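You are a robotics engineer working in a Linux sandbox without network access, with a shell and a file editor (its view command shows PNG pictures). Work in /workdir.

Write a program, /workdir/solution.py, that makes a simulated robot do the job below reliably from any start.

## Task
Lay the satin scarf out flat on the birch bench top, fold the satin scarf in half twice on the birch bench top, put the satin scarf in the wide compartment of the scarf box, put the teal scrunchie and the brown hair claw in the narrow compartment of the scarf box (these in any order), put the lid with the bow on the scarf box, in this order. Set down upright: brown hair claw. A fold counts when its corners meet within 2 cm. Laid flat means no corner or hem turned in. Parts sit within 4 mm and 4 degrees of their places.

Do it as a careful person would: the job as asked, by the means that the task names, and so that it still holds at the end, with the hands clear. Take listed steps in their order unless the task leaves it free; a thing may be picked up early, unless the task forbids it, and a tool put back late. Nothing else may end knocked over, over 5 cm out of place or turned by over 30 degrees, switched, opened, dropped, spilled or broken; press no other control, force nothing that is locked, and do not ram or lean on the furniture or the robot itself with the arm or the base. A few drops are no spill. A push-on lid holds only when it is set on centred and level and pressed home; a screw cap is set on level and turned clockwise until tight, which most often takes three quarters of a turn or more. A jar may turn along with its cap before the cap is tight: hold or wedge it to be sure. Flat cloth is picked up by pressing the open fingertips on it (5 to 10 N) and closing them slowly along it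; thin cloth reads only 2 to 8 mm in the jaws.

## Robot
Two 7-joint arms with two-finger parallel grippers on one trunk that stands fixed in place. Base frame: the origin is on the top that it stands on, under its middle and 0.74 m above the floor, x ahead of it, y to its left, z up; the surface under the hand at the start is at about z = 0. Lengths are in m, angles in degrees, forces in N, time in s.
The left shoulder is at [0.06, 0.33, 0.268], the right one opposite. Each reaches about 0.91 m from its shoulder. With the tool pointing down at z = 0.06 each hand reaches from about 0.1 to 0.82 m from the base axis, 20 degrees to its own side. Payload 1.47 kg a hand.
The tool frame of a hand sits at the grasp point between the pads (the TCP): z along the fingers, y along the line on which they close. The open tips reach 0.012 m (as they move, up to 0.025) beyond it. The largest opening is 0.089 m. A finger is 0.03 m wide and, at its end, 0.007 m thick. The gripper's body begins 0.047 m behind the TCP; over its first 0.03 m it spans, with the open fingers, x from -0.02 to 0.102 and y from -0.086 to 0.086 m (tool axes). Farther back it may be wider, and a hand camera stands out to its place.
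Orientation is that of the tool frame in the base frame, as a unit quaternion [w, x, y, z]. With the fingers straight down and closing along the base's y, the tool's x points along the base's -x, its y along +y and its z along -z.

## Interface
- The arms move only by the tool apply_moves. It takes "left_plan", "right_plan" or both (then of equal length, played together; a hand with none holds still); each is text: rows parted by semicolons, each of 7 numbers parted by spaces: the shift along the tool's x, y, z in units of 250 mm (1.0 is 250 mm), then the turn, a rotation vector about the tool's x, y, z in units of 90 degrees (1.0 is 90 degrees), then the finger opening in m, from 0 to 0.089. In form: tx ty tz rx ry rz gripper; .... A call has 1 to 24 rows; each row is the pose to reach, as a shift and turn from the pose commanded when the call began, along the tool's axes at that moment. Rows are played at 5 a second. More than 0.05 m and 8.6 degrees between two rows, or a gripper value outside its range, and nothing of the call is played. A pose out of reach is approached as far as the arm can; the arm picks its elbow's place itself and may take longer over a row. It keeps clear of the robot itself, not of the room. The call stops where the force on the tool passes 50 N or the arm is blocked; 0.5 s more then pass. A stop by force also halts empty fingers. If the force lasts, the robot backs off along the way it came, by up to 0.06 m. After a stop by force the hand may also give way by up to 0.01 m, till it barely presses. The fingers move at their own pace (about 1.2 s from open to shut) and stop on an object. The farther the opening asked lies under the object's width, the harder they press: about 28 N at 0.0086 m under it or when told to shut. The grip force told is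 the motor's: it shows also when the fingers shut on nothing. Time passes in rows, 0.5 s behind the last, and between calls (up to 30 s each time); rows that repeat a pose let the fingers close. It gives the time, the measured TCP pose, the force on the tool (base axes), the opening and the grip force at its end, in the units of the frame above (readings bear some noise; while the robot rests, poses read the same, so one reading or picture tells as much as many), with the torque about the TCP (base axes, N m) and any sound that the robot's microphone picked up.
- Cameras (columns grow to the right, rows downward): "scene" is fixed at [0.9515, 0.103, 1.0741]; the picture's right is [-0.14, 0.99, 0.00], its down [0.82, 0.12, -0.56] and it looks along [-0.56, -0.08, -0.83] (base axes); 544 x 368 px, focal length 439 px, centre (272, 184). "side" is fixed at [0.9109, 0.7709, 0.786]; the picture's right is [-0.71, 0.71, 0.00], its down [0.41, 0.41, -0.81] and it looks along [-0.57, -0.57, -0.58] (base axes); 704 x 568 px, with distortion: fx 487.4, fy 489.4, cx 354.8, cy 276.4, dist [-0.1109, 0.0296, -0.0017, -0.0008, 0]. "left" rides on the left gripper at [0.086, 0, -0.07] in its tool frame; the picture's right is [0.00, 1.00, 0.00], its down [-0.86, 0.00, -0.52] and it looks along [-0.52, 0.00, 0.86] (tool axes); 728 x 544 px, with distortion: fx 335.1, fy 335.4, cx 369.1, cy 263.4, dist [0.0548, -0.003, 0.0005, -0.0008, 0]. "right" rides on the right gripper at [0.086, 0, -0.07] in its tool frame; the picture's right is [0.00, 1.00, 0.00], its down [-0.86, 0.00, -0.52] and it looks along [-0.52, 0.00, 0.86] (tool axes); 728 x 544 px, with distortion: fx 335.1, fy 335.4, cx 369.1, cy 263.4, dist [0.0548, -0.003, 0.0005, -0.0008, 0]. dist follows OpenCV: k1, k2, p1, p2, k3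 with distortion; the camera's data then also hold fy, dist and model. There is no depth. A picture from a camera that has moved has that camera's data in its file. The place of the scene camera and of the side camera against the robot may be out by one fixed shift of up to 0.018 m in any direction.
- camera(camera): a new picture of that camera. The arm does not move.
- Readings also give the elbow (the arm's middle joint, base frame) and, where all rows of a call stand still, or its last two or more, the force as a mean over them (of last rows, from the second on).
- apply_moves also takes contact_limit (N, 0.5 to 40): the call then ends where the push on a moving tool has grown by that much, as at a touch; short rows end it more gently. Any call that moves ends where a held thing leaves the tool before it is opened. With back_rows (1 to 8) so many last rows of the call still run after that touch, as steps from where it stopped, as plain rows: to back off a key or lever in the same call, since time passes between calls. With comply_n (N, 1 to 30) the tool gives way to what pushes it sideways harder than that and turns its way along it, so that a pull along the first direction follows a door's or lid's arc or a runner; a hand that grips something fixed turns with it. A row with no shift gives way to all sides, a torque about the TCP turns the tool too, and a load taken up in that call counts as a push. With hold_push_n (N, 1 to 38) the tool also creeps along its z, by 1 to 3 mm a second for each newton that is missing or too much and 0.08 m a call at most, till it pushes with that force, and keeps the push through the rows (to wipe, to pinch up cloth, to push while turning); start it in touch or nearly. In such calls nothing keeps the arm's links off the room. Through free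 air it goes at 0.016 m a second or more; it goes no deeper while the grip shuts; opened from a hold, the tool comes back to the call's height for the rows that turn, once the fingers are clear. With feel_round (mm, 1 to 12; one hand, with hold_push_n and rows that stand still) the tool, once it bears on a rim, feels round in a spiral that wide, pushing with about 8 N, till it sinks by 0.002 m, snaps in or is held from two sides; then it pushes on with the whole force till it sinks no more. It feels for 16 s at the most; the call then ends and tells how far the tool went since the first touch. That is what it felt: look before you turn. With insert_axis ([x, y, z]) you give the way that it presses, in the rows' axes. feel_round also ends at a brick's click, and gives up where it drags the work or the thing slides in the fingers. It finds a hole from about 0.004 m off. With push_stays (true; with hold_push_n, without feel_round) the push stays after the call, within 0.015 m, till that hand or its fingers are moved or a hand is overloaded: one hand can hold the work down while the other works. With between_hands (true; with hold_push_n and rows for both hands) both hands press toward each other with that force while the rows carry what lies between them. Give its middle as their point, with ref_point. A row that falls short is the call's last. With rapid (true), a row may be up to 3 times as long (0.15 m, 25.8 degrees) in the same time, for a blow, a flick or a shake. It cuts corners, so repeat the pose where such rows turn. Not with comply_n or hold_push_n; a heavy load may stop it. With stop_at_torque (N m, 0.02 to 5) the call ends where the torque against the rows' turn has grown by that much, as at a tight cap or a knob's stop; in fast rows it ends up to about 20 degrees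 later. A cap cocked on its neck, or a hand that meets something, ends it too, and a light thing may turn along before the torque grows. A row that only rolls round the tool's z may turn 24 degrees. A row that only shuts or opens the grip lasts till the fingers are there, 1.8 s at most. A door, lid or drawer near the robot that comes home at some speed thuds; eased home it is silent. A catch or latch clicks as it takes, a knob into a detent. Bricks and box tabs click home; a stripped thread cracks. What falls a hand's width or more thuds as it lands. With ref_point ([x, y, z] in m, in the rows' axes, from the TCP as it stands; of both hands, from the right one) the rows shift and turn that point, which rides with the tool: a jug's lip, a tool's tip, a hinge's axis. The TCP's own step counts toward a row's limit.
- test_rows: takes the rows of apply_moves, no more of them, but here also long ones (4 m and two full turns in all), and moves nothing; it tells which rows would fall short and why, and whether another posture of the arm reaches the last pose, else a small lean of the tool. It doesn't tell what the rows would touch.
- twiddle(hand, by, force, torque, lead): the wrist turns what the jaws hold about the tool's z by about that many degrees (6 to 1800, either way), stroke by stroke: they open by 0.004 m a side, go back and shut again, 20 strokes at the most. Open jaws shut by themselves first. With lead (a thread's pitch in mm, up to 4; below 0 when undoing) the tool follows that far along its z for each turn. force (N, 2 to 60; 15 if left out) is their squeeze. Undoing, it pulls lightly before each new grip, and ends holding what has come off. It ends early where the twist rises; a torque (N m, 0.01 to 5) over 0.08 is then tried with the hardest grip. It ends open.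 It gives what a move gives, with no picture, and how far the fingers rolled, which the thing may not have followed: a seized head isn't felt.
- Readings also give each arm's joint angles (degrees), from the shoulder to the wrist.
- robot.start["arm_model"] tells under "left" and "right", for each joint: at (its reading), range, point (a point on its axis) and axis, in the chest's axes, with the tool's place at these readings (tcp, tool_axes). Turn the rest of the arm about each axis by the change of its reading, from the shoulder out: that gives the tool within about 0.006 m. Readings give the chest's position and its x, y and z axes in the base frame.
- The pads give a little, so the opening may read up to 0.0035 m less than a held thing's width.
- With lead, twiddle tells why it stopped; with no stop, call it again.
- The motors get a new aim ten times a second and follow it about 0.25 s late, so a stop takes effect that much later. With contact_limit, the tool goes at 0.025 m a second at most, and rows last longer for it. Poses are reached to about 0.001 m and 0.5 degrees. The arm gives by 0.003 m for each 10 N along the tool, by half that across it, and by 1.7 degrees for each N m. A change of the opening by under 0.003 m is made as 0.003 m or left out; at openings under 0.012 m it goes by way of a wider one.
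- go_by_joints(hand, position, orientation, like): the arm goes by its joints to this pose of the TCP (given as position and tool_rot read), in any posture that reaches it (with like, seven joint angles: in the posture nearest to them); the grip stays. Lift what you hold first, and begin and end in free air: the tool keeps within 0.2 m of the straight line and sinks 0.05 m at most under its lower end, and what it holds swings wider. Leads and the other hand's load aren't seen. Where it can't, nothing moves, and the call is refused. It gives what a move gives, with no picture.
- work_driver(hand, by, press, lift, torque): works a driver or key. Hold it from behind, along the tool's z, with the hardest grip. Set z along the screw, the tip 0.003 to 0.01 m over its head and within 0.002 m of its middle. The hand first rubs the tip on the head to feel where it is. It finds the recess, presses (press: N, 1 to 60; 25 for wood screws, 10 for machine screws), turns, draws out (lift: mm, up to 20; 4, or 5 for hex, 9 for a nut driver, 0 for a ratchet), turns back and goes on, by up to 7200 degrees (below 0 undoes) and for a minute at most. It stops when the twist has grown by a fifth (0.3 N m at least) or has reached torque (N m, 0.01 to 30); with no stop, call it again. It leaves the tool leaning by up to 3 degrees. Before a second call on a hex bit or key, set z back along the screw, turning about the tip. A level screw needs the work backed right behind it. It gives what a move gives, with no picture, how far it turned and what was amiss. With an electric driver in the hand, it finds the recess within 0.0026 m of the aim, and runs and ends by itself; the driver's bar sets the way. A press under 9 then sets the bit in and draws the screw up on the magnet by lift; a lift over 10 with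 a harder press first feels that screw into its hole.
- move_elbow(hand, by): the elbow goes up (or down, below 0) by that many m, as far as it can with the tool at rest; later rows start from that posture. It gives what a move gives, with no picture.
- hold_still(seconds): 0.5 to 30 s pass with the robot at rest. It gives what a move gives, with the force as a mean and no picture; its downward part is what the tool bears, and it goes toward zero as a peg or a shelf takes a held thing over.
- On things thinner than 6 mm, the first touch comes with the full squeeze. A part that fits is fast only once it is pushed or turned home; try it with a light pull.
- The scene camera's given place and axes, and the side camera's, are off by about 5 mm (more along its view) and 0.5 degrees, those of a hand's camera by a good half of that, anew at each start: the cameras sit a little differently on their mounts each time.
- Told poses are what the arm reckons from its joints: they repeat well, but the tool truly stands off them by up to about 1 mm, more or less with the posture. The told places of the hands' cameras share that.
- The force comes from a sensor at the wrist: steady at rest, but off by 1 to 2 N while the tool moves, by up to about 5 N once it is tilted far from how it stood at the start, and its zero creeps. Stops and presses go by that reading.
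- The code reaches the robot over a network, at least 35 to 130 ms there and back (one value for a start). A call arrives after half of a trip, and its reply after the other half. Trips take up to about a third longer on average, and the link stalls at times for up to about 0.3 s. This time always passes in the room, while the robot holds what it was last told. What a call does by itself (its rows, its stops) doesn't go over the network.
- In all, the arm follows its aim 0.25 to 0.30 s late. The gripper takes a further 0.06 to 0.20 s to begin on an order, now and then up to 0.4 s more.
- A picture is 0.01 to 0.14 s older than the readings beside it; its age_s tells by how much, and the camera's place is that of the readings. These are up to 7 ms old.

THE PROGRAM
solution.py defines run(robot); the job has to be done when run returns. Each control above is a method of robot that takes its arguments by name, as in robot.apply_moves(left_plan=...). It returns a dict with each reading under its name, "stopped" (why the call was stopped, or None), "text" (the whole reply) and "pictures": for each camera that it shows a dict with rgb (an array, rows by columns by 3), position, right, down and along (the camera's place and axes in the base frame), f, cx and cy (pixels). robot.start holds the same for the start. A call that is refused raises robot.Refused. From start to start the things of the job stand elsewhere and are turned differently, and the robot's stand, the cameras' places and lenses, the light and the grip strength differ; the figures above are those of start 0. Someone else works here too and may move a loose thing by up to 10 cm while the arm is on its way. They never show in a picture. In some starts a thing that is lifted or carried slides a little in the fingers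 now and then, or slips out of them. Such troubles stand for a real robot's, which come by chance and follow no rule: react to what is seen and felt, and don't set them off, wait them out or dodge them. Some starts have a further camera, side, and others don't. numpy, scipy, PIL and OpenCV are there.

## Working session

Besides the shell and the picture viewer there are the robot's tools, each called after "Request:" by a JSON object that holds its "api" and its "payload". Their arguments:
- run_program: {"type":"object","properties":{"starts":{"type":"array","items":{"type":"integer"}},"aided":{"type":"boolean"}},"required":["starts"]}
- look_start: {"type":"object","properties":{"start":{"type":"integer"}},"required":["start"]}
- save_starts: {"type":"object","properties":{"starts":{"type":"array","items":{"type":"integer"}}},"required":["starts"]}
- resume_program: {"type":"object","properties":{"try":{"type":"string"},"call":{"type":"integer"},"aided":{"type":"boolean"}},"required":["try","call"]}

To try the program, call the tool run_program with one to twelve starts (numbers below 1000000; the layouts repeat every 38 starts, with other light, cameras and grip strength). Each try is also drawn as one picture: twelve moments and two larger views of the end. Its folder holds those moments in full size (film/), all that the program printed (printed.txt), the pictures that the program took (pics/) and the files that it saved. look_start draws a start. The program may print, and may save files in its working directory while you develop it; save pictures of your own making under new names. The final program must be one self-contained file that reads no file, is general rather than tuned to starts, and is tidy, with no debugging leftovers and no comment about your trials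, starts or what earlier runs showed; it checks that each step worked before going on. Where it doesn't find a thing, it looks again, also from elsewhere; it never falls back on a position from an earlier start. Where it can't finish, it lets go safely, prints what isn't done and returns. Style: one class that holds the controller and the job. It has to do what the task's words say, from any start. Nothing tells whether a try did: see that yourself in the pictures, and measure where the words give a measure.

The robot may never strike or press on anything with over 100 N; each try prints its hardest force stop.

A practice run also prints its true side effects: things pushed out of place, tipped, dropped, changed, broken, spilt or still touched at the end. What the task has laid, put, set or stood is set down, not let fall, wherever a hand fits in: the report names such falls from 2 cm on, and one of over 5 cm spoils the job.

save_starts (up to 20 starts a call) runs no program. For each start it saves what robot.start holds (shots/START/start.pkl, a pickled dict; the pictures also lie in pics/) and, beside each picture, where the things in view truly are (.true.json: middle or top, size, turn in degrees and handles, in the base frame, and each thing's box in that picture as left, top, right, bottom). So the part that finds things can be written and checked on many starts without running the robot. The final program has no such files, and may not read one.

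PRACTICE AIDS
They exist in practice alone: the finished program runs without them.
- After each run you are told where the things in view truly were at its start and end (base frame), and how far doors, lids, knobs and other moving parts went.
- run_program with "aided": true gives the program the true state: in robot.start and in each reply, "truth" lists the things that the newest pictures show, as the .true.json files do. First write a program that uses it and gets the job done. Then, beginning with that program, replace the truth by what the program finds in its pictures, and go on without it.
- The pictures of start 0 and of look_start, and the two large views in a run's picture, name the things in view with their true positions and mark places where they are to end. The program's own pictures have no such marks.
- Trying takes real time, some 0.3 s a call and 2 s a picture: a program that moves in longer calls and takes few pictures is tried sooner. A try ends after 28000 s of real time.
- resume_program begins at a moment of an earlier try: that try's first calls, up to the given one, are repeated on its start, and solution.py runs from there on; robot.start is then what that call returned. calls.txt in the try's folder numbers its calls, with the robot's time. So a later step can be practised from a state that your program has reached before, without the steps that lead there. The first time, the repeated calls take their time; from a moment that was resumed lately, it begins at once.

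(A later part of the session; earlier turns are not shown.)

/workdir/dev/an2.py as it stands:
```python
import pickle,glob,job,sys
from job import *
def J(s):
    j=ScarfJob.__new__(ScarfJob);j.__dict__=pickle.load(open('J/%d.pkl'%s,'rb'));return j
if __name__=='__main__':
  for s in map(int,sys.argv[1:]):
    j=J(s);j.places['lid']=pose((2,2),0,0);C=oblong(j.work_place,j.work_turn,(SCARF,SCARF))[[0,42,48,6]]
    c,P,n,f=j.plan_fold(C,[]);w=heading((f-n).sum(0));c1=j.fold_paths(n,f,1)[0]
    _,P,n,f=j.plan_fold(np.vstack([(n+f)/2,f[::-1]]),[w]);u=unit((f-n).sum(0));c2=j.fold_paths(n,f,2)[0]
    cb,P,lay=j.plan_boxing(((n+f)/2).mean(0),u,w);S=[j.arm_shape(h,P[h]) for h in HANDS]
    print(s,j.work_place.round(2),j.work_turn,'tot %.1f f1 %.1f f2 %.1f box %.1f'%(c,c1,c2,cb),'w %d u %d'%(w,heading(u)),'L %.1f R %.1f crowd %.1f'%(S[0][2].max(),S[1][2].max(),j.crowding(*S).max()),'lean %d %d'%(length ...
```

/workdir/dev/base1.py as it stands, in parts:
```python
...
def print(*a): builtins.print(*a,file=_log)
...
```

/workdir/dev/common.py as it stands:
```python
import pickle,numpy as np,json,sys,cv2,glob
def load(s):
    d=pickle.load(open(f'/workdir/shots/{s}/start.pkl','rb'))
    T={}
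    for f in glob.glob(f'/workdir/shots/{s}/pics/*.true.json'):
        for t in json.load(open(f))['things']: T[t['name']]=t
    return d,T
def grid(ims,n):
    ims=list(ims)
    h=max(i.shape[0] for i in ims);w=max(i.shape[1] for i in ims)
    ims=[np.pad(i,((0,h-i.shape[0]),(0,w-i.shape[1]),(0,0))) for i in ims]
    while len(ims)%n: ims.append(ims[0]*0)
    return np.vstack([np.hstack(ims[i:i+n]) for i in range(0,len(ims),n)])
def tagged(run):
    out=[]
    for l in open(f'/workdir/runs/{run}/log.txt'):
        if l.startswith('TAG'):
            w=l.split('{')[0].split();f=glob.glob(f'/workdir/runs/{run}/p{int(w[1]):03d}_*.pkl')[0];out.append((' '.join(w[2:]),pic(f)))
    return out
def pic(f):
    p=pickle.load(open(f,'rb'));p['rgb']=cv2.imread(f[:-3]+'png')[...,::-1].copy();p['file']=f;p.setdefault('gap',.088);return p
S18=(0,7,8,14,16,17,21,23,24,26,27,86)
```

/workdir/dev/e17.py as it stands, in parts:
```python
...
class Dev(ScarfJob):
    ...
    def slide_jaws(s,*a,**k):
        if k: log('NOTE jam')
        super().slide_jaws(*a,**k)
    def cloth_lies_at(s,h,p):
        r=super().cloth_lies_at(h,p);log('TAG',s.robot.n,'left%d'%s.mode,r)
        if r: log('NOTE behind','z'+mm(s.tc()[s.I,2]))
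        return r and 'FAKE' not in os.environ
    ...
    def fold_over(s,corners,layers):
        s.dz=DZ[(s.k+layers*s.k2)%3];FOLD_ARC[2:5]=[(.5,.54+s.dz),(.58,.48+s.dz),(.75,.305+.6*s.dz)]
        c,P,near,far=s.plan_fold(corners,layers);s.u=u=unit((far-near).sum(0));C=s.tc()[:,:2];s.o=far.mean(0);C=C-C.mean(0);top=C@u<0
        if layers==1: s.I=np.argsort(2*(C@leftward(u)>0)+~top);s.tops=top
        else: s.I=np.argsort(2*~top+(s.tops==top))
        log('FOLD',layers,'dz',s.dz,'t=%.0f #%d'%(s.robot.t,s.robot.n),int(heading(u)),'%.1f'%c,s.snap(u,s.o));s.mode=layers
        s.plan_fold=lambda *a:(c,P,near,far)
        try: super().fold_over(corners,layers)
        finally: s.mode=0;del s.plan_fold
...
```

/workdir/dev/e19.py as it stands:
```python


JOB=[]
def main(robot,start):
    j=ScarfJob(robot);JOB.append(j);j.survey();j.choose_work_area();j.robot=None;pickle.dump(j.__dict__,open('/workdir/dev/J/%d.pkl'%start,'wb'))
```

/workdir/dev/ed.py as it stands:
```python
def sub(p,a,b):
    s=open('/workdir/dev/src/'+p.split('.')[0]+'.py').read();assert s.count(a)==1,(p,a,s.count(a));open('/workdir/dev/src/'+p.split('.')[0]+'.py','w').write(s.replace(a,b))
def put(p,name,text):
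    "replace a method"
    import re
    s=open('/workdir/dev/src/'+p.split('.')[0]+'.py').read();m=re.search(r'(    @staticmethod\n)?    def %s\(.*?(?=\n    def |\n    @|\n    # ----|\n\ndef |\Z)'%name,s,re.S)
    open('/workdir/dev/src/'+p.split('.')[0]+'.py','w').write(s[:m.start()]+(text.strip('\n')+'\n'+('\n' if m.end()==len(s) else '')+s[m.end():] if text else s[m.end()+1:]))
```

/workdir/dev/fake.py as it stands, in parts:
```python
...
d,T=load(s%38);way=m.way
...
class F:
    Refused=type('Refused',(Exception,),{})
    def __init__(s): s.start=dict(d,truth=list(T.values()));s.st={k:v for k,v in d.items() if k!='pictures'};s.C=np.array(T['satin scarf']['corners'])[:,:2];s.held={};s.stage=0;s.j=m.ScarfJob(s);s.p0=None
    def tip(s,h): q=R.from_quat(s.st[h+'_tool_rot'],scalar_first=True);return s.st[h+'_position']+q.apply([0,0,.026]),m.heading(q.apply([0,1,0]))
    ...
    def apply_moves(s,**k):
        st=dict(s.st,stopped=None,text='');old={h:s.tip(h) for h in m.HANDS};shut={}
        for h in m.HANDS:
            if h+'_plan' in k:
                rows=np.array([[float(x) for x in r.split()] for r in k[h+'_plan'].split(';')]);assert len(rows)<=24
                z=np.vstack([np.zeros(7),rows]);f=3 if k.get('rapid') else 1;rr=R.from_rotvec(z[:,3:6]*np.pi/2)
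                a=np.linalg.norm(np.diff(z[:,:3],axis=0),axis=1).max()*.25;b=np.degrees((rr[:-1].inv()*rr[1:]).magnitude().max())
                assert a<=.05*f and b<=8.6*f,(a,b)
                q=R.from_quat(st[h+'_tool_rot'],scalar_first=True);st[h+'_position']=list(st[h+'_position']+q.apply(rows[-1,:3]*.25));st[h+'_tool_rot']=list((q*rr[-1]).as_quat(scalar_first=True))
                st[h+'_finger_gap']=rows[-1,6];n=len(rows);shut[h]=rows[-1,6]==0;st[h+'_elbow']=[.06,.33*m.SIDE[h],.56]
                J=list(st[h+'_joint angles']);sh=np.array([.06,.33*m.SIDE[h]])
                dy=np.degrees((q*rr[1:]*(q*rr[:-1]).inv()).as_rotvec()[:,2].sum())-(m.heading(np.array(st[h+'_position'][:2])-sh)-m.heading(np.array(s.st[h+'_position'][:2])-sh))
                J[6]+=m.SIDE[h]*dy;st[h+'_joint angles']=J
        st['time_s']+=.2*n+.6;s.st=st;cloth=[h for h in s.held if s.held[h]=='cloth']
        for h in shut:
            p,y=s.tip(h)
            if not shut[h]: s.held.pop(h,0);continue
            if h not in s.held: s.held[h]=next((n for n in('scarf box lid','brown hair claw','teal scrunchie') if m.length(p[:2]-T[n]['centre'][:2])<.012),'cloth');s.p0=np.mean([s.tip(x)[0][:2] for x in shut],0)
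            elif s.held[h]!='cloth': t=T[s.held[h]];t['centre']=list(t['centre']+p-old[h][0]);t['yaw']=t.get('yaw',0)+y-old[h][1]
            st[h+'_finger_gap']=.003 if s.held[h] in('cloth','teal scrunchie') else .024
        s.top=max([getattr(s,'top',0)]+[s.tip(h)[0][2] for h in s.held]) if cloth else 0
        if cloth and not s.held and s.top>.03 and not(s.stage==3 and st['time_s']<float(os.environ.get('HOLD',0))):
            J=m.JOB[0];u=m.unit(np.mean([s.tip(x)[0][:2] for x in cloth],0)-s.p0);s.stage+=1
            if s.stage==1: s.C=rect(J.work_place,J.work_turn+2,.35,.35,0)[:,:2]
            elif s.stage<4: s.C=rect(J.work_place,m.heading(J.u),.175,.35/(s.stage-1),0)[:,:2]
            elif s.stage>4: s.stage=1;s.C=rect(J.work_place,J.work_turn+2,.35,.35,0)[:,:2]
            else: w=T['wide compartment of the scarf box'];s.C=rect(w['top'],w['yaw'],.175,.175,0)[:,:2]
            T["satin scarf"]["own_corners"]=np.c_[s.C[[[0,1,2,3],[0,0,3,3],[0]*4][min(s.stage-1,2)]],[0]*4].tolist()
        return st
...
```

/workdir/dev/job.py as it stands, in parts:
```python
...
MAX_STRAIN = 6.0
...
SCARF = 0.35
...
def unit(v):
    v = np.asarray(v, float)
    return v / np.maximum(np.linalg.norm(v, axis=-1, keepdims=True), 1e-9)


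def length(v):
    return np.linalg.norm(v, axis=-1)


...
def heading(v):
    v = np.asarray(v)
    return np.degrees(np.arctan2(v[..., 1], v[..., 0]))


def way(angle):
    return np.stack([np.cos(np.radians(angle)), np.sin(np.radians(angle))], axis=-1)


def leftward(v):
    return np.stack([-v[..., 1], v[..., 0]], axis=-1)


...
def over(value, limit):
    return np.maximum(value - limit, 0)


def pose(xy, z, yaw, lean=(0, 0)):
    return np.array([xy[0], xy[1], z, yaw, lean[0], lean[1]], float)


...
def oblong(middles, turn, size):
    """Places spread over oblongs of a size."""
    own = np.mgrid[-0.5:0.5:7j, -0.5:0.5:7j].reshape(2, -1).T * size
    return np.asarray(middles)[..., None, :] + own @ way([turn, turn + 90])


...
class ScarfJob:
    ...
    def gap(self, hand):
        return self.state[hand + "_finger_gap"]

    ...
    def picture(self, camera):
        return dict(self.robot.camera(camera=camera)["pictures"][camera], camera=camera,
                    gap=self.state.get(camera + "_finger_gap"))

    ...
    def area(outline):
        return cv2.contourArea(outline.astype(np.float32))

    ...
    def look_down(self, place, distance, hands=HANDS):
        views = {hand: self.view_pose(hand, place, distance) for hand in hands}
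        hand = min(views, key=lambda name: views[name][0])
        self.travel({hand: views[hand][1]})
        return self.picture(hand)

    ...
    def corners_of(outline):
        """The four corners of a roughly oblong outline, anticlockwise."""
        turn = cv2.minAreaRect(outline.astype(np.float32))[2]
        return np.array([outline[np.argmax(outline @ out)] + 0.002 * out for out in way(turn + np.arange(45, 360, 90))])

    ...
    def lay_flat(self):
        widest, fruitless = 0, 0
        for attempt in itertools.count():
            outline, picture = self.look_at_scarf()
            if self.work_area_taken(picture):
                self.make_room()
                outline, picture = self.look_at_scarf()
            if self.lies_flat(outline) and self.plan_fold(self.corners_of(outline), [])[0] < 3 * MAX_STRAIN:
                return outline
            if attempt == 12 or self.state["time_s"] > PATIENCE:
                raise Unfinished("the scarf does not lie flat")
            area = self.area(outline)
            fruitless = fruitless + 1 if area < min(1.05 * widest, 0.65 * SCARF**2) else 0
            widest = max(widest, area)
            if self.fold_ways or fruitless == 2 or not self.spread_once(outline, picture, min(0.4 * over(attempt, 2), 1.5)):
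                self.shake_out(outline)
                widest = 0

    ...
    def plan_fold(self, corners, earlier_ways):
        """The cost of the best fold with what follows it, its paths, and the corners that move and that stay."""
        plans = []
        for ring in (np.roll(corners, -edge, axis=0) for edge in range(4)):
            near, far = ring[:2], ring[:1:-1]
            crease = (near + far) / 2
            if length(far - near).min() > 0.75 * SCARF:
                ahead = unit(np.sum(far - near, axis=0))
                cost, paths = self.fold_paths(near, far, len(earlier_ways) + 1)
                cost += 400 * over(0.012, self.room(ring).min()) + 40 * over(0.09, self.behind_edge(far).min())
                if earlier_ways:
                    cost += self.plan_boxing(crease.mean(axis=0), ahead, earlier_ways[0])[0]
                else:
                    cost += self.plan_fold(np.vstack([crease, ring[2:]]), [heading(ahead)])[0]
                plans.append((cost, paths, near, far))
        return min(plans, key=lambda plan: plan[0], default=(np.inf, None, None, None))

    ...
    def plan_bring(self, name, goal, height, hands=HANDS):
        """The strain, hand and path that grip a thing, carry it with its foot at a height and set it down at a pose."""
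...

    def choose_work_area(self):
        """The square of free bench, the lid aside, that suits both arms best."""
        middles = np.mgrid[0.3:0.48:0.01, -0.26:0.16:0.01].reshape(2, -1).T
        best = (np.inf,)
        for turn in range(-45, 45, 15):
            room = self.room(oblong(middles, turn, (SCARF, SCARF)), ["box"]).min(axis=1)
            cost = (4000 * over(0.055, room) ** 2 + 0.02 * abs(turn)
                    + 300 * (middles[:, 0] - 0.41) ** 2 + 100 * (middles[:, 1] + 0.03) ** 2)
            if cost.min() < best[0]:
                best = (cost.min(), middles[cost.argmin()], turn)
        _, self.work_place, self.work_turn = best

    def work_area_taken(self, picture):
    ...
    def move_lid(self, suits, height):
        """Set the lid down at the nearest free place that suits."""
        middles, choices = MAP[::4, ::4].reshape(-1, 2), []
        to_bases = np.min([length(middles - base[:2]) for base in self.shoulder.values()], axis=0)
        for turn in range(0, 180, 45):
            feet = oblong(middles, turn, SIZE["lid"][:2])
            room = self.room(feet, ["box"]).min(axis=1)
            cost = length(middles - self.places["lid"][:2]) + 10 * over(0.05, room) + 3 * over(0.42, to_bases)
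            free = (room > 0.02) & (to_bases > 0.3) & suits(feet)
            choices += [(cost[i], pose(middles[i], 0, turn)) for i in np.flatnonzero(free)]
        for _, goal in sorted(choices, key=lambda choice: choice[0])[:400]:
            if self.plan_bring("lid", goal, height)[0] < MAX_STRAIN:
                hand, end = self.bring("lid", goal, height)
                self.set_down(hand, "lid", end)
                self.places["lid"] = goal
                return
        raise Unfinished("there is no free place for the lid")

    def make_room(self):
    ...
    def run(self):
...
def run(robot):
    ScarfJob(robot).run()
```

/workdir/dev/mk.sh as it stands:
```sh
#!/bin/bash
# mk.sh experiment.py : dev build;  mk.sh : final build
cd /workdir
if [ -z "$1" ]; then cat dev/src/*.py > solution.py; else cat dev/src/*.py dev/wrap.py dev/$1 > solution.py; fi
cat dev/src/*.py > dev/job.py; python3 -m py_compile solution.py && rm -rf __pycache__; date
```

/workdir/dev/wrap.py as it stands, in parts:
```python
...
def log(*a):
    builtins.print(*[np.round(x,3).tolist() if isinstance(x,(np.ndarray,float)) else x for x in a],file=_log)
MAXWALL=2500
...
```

View /workdir/dev/m.png

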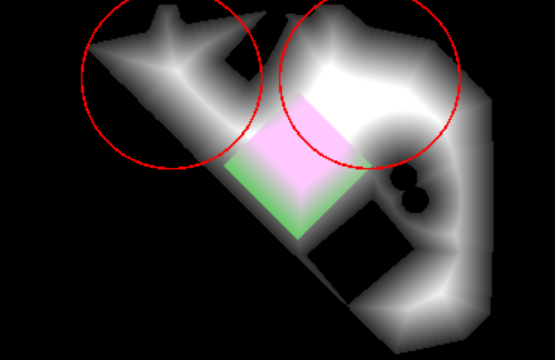

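```bash
cd /workdir/dev; python3 - <<'E'
from ed import *
put('h_job','choose_work_area','''    def choose_work_area(self):
        """The square of free bench, the lid aside, that suits both arms best."""
        middles, areas = np.mgrid[0.3:0.48:0.01, -0.26:0.16:0.01].reshape(2, -1).T, []
        for turn, margin in itertools.product(range(-45, 45, 15), (0.055, 0.035)):
            squares = oblong(middles, turn, (SCARF, SCARF))
            room = self.room(squares, ["box"]).min(axis=1)
            aside = 0.02 * abs(turn) + 300 * (middles[:, 0] - 0.41) ** 2 + 100 * (middles[:, 1] + 0.03) ** 2
            best = np.argmin(4000 * over(margin, room) ** 2 + aside)
            areas.append((4000 * over(0.055, room[best]) ** 2 + aside[best], middles[best], turn, squares[best, [0, 42, 48, 6]]))
        areas = sorted(areas, key=lambda area: area[0])[:4]
        _, self.work_place, self.work_turn, _ = min(areas, key=lambda area: area[0] + self.plan_fold(area[3], [])[0] / 2)
''')
sub('g_fold','self.room(ring).min()','self.room(ring, ["box"]).min()')
sub('f_cloth','[])[0] < 3 * MAX_STRAIN','[])[0] < 3.5 * MAX_STRAIN + attempt')
sub('h_job','''        to_bases = np.min([length(middles - base[:2]) for base in self.shoulder.values()], axis=0)
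''','')
sub('h_job','''            cost = length(middles - self.places["lid"][:2]) + 10 * over(0.05, room) + 3 * over(0.42, to_bases)
            free = (room > 0.02) & (to_bases > 0.3) & suits(feet)
''','''            to_bases = np.min([length(feet - base[:2]) for base in self.shoulder.values()], axis=0)
            cost = (length(middles - self.places["lid"][:2]) + 10 * over(0.05, room) + 100 * over(0.02, room)
                    + 3 * over(0.42, to_bases[:, 24]) + 20 * over(0.3, to_bases[:, 24]))
            free = (room > 0.005) & (to_bases.min(axis=1) > 0.1) & suits(feet)
''')
E
./mk.sh e19.py; cat > an3.py <<'E'
from an2 import *
import time
for s in map(int,sys.argv[1:]):
    j=J(s);t=time.time();j.choose_work_area();t=time.time()-t;C=oblong(j.work_place,j.work_turn,(SCARF,SCARF));r=j.room(C,['box']).min();j.locate=lambda n:j.places[n];j.set_down=lambda *a:0;S=[]
    j.bring=lambda *a:(S.append(j.plan_bring(*a)[:2]),0)
    try: j.make_room()
    except Unfinished as e: print(e)
    b=j.places['box'];back=j.plan_bring('lid',pose(b[:2],.028,b[3]+90),.062)[0]
    print(s,'%.1fs'%t,j.work_place.round(2),j.work_turn,'room %.3f cost %.1f'%(r,j.plan_fold(C[[0,42,48,6]],[])[0]),j.places['lid'][[0,1,3]].round(2),['%.1f %s'%x for x in S],'back %.1f'%back)
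E
python3 an3.py 24 17 34 23 & python3 an3.py 7 16 8 0; wait
```

```text
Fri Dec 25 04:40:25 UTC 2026
7 1.2s [ 0.39 -0.16] 0 room 0.053 cost 17.4 [ 0.46 -0.52 90.  ] ['0.1 right'] back 0.6
16 1.2s [ 0.41 -0.15] 0 room 0.033 cost 12.1 [ 0.44 -0.5  90.  ] ['0.3 right'] back 0.3
8 1.1s [ 0.4  -0.18] -15 room 0.046 cost 15.3 [ 0.34 -0.56 90.  ] ['0.1 right'] back 0.6
0 1.2s [ 0.41 -0.16] 0 room 0.054 cost 13.0 [ 0.44 -0.52 90.  ] ['0.1 right'] back 0.6
24 1.2s [0.35 0.09] -45 room 0.048 cost 13.2 [ 0.76  0.54 45.  ] ['1.8 left'] back 1.6
17 1.2s [ 0.35 -0.07] -45 room 0.030 cost 12.2 [ 0.44  0.54 90.  ] ['0.5 left'] back 0.5
34 1.2s [ 0.33 -0.1 ] -45 room 0.030 cost 20.1 [ 0.44  0.56 90.  ] ['0.4 left'] back 0.5
23 1.3s [0.3  0.04] -45 room 0.049 cost 14.8 [ 0.74  0.52 45.  ] ['5.0 left'] back 1.1
```

```bash
cd /workdir/dev; cat > e20.py <<'E'


JOB=[];MAXWALL=2820
def mm(v): return str(np.int32(np.round(np.array(v)*1e3)).tolist()).replace(',','')
def say(*a): log(*a);builtins.print(*a,end='; ')
class Dev(ScarfJob):
    mode=0;I=np.arange(4);u=way(0);o=None
    def tc(s): return np.array(s.robot.T['satin scarf']['own_corners'])
    def errs(s): return np.sort([length(a-b) for a,b in itertools.combinations(s.tc(),2)])
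    def snap(s,u,o=None):
        C=s.tc()[s.I,:2];C=C-(C.mean(0) if o is None else o);return mm(C@u)+mm(C@leftward(u))
    def attempt(s,step,*a):
        r=super().attempt(step,*a)
        if r or step.__name__ not in('release','travel'): log('STEP',step.__name__,r,'t=%.0f'%s.robot.t)
        return r
    def lies_flat(s,o): log('flat?',round(s.area(o)/.1225,2));return super().lies_flat(o)
    def shake_out(s,o): super().shake_out(o);log('SHAKE')
    def slide_jaws(s,*a,**k):
        if k: log('NOTE jam',a[0])
        super().slide_jaws(*a,**k)
    def cloth_lies_at(s,h,p):
        r=super().cloth_lies_at(h,p);log('TAG',s.robot.n,'left%d'%s.mode,r)
        if r: log('NOTE behind','z'+mm(s.tc()[s.I,2]))
        return r and 'FAKE' not in os.environ
    def corner_offsets(s,h,c,o,i):
        r=super().corner_offsets(h,c,o,i);log('OFF','o'+mm(r@s.u)+mm(r@leftward(s.u)),s.snap(s.u,s.o) if i>.03 else '');return r
    def fold_over(s,corners,layers):
        c,P,near,far=s.plan_fold(corners,s.fold_ways[:layers-1]);s.u=u=unit((far-near).sum(0));C=s.tc()[:,:2];s.o=far.mean(0);C=C-C.mean(0);top=C@u<0
        if layers==1: s.I=np.argsort(2*(C@leftward(u)>0)+~top);s.tops=top
        else: s.I=np.argsort(2*~top+(s.tops==top))
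        log('FOLD',layers,'dz 0','t=%.0f #%d'%(s.robot.t,s.robot.n),int(heading(u)),'%.1f'%c,s.snap(u,s.o));s.mode=layers
        s.plan_fold=lambda *a:(c,P,near,far)
        try: super().fold_over(corners,layers)
        finally: s.mode=0;del s.plan_fold
    def plough(s,poses,inward,layers):
        r=super().plough(poses,inward,layers);log('HELD',*['%.1f'%(s.gap(h)*1e3) for h in poses]);return r
    def play(s,rows,openings=None,**k):
        if openings and np.size(openings.get('left',0))==8 and list(rows)==['left'] and s.o is None and len(s.fold_ways)==2: s.picture('left');log('TAG',s.robot.n,'under');log('SNAP under',s.snap(s.u))
        return super().play(rows,openings,**k)
    def scoop(s,*a):
        r=super().scoop(*a);s.picture('left');log('TAG',s.robot.n,'held');log('SNAP held',r,'%.1f'%(s.gap('left')*1e3),s.snap(s.u));return r
    def lift_into_box(s,o):
        s.o=None;log('XFER #%d t=%.0f'%(s.robot.n,s.robot.t),s.snap(s.u));super().lift_into_box(o);s.u=way(s.fold_ways[-1])
    def is_folded(s,o,n):
        r=super().is_folded(o,n);c=s.corners_of(o);e=s.errs()[[1,5][n-1]];name='box' if s.o is None else 'fold%d'%n
        log('ERR',name,r,mm(e),mm(length(c-np.roll(c,1,0))),round(s.area(o)*2**n/.1225,2),s.snap(s.u,s.o))
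        log('TAG',s.robot.n,'over_'+name,mm(e))
        if len(s.fold_ways)==n and e<.2:
            k=c[np.argsort(-c@way(s.fold_ways).sum(0))[:3-n]].mean(0)
            s.look_down((k+c.mean(0))/2,.27 if n==1 else .22);log('TAG',s.robot.n,name,mm(e),*np.int32(s.fold_ways))
        return r or 'FAKE' in os.environ
def main(robot,start):
    j=Dev(robot);JOB.append(j);j.run()
E
./mk.sh e20.py; FAKE=1 timeout 100 python3 fake.py 0 | cut -c1-2500; grep -E '^    #(14|16) ' ../runs/031_start712/log.txt | cut -c1-80; rm -rf src_032; cp -r src src_032
```

```text
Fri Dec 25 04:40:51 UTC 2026
STEP survey None t=15 STEP make_room None t=30 flat? 0.28 flat? 1.0 FOLD 1 dz 0 t=63 #49 91 13.5 [-350 0 -351 -1][-175 -175 175 175] NOTE behind z[0 0 0 0] NOTE behind z[0 0 0 0] ERR fold1 True 0 [176 351 174 350] 1.0 [-263 -263 -263 -263][-175 175 -175 175] FOLD 2 dz 0 t=90 #73 1 15.4 [-351 -351 -1 -1][-87 -87 -87 -87] NOTE behind z[0 0 0 0] NOTE behind z[0 0 0 0] ERR fold2 True 0 [176 178 177 176] 1.0 [-263 -263 -263 -263][-87 -87 -87 -87] XFER #98 t=119 [0 0 0 0][0 0 0 0] ERR box True 0 [177 177 177 177] 1.0 [0 0 0 0][0 0 0 0] STEP box_scarf None t=154 STEP put_in_narrow None t=174 STEP put_in_narrow None t=199 STEP put_lid_on None t=229 END t=231 wall=7 
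Done: the folded scarf, the scrunchie and the hair claw are in the box, and the lid is on.
    #14 apply rows 8 {'contact_limit': 10} t=189 dt=4.0 w=20 |l [0.423, 0.004, 0
    #16 apply rows 8  t=202 dt=13.3 w=78 |l [0.421, 0.005, 0.043] F[0.2, 1.0, -1
```

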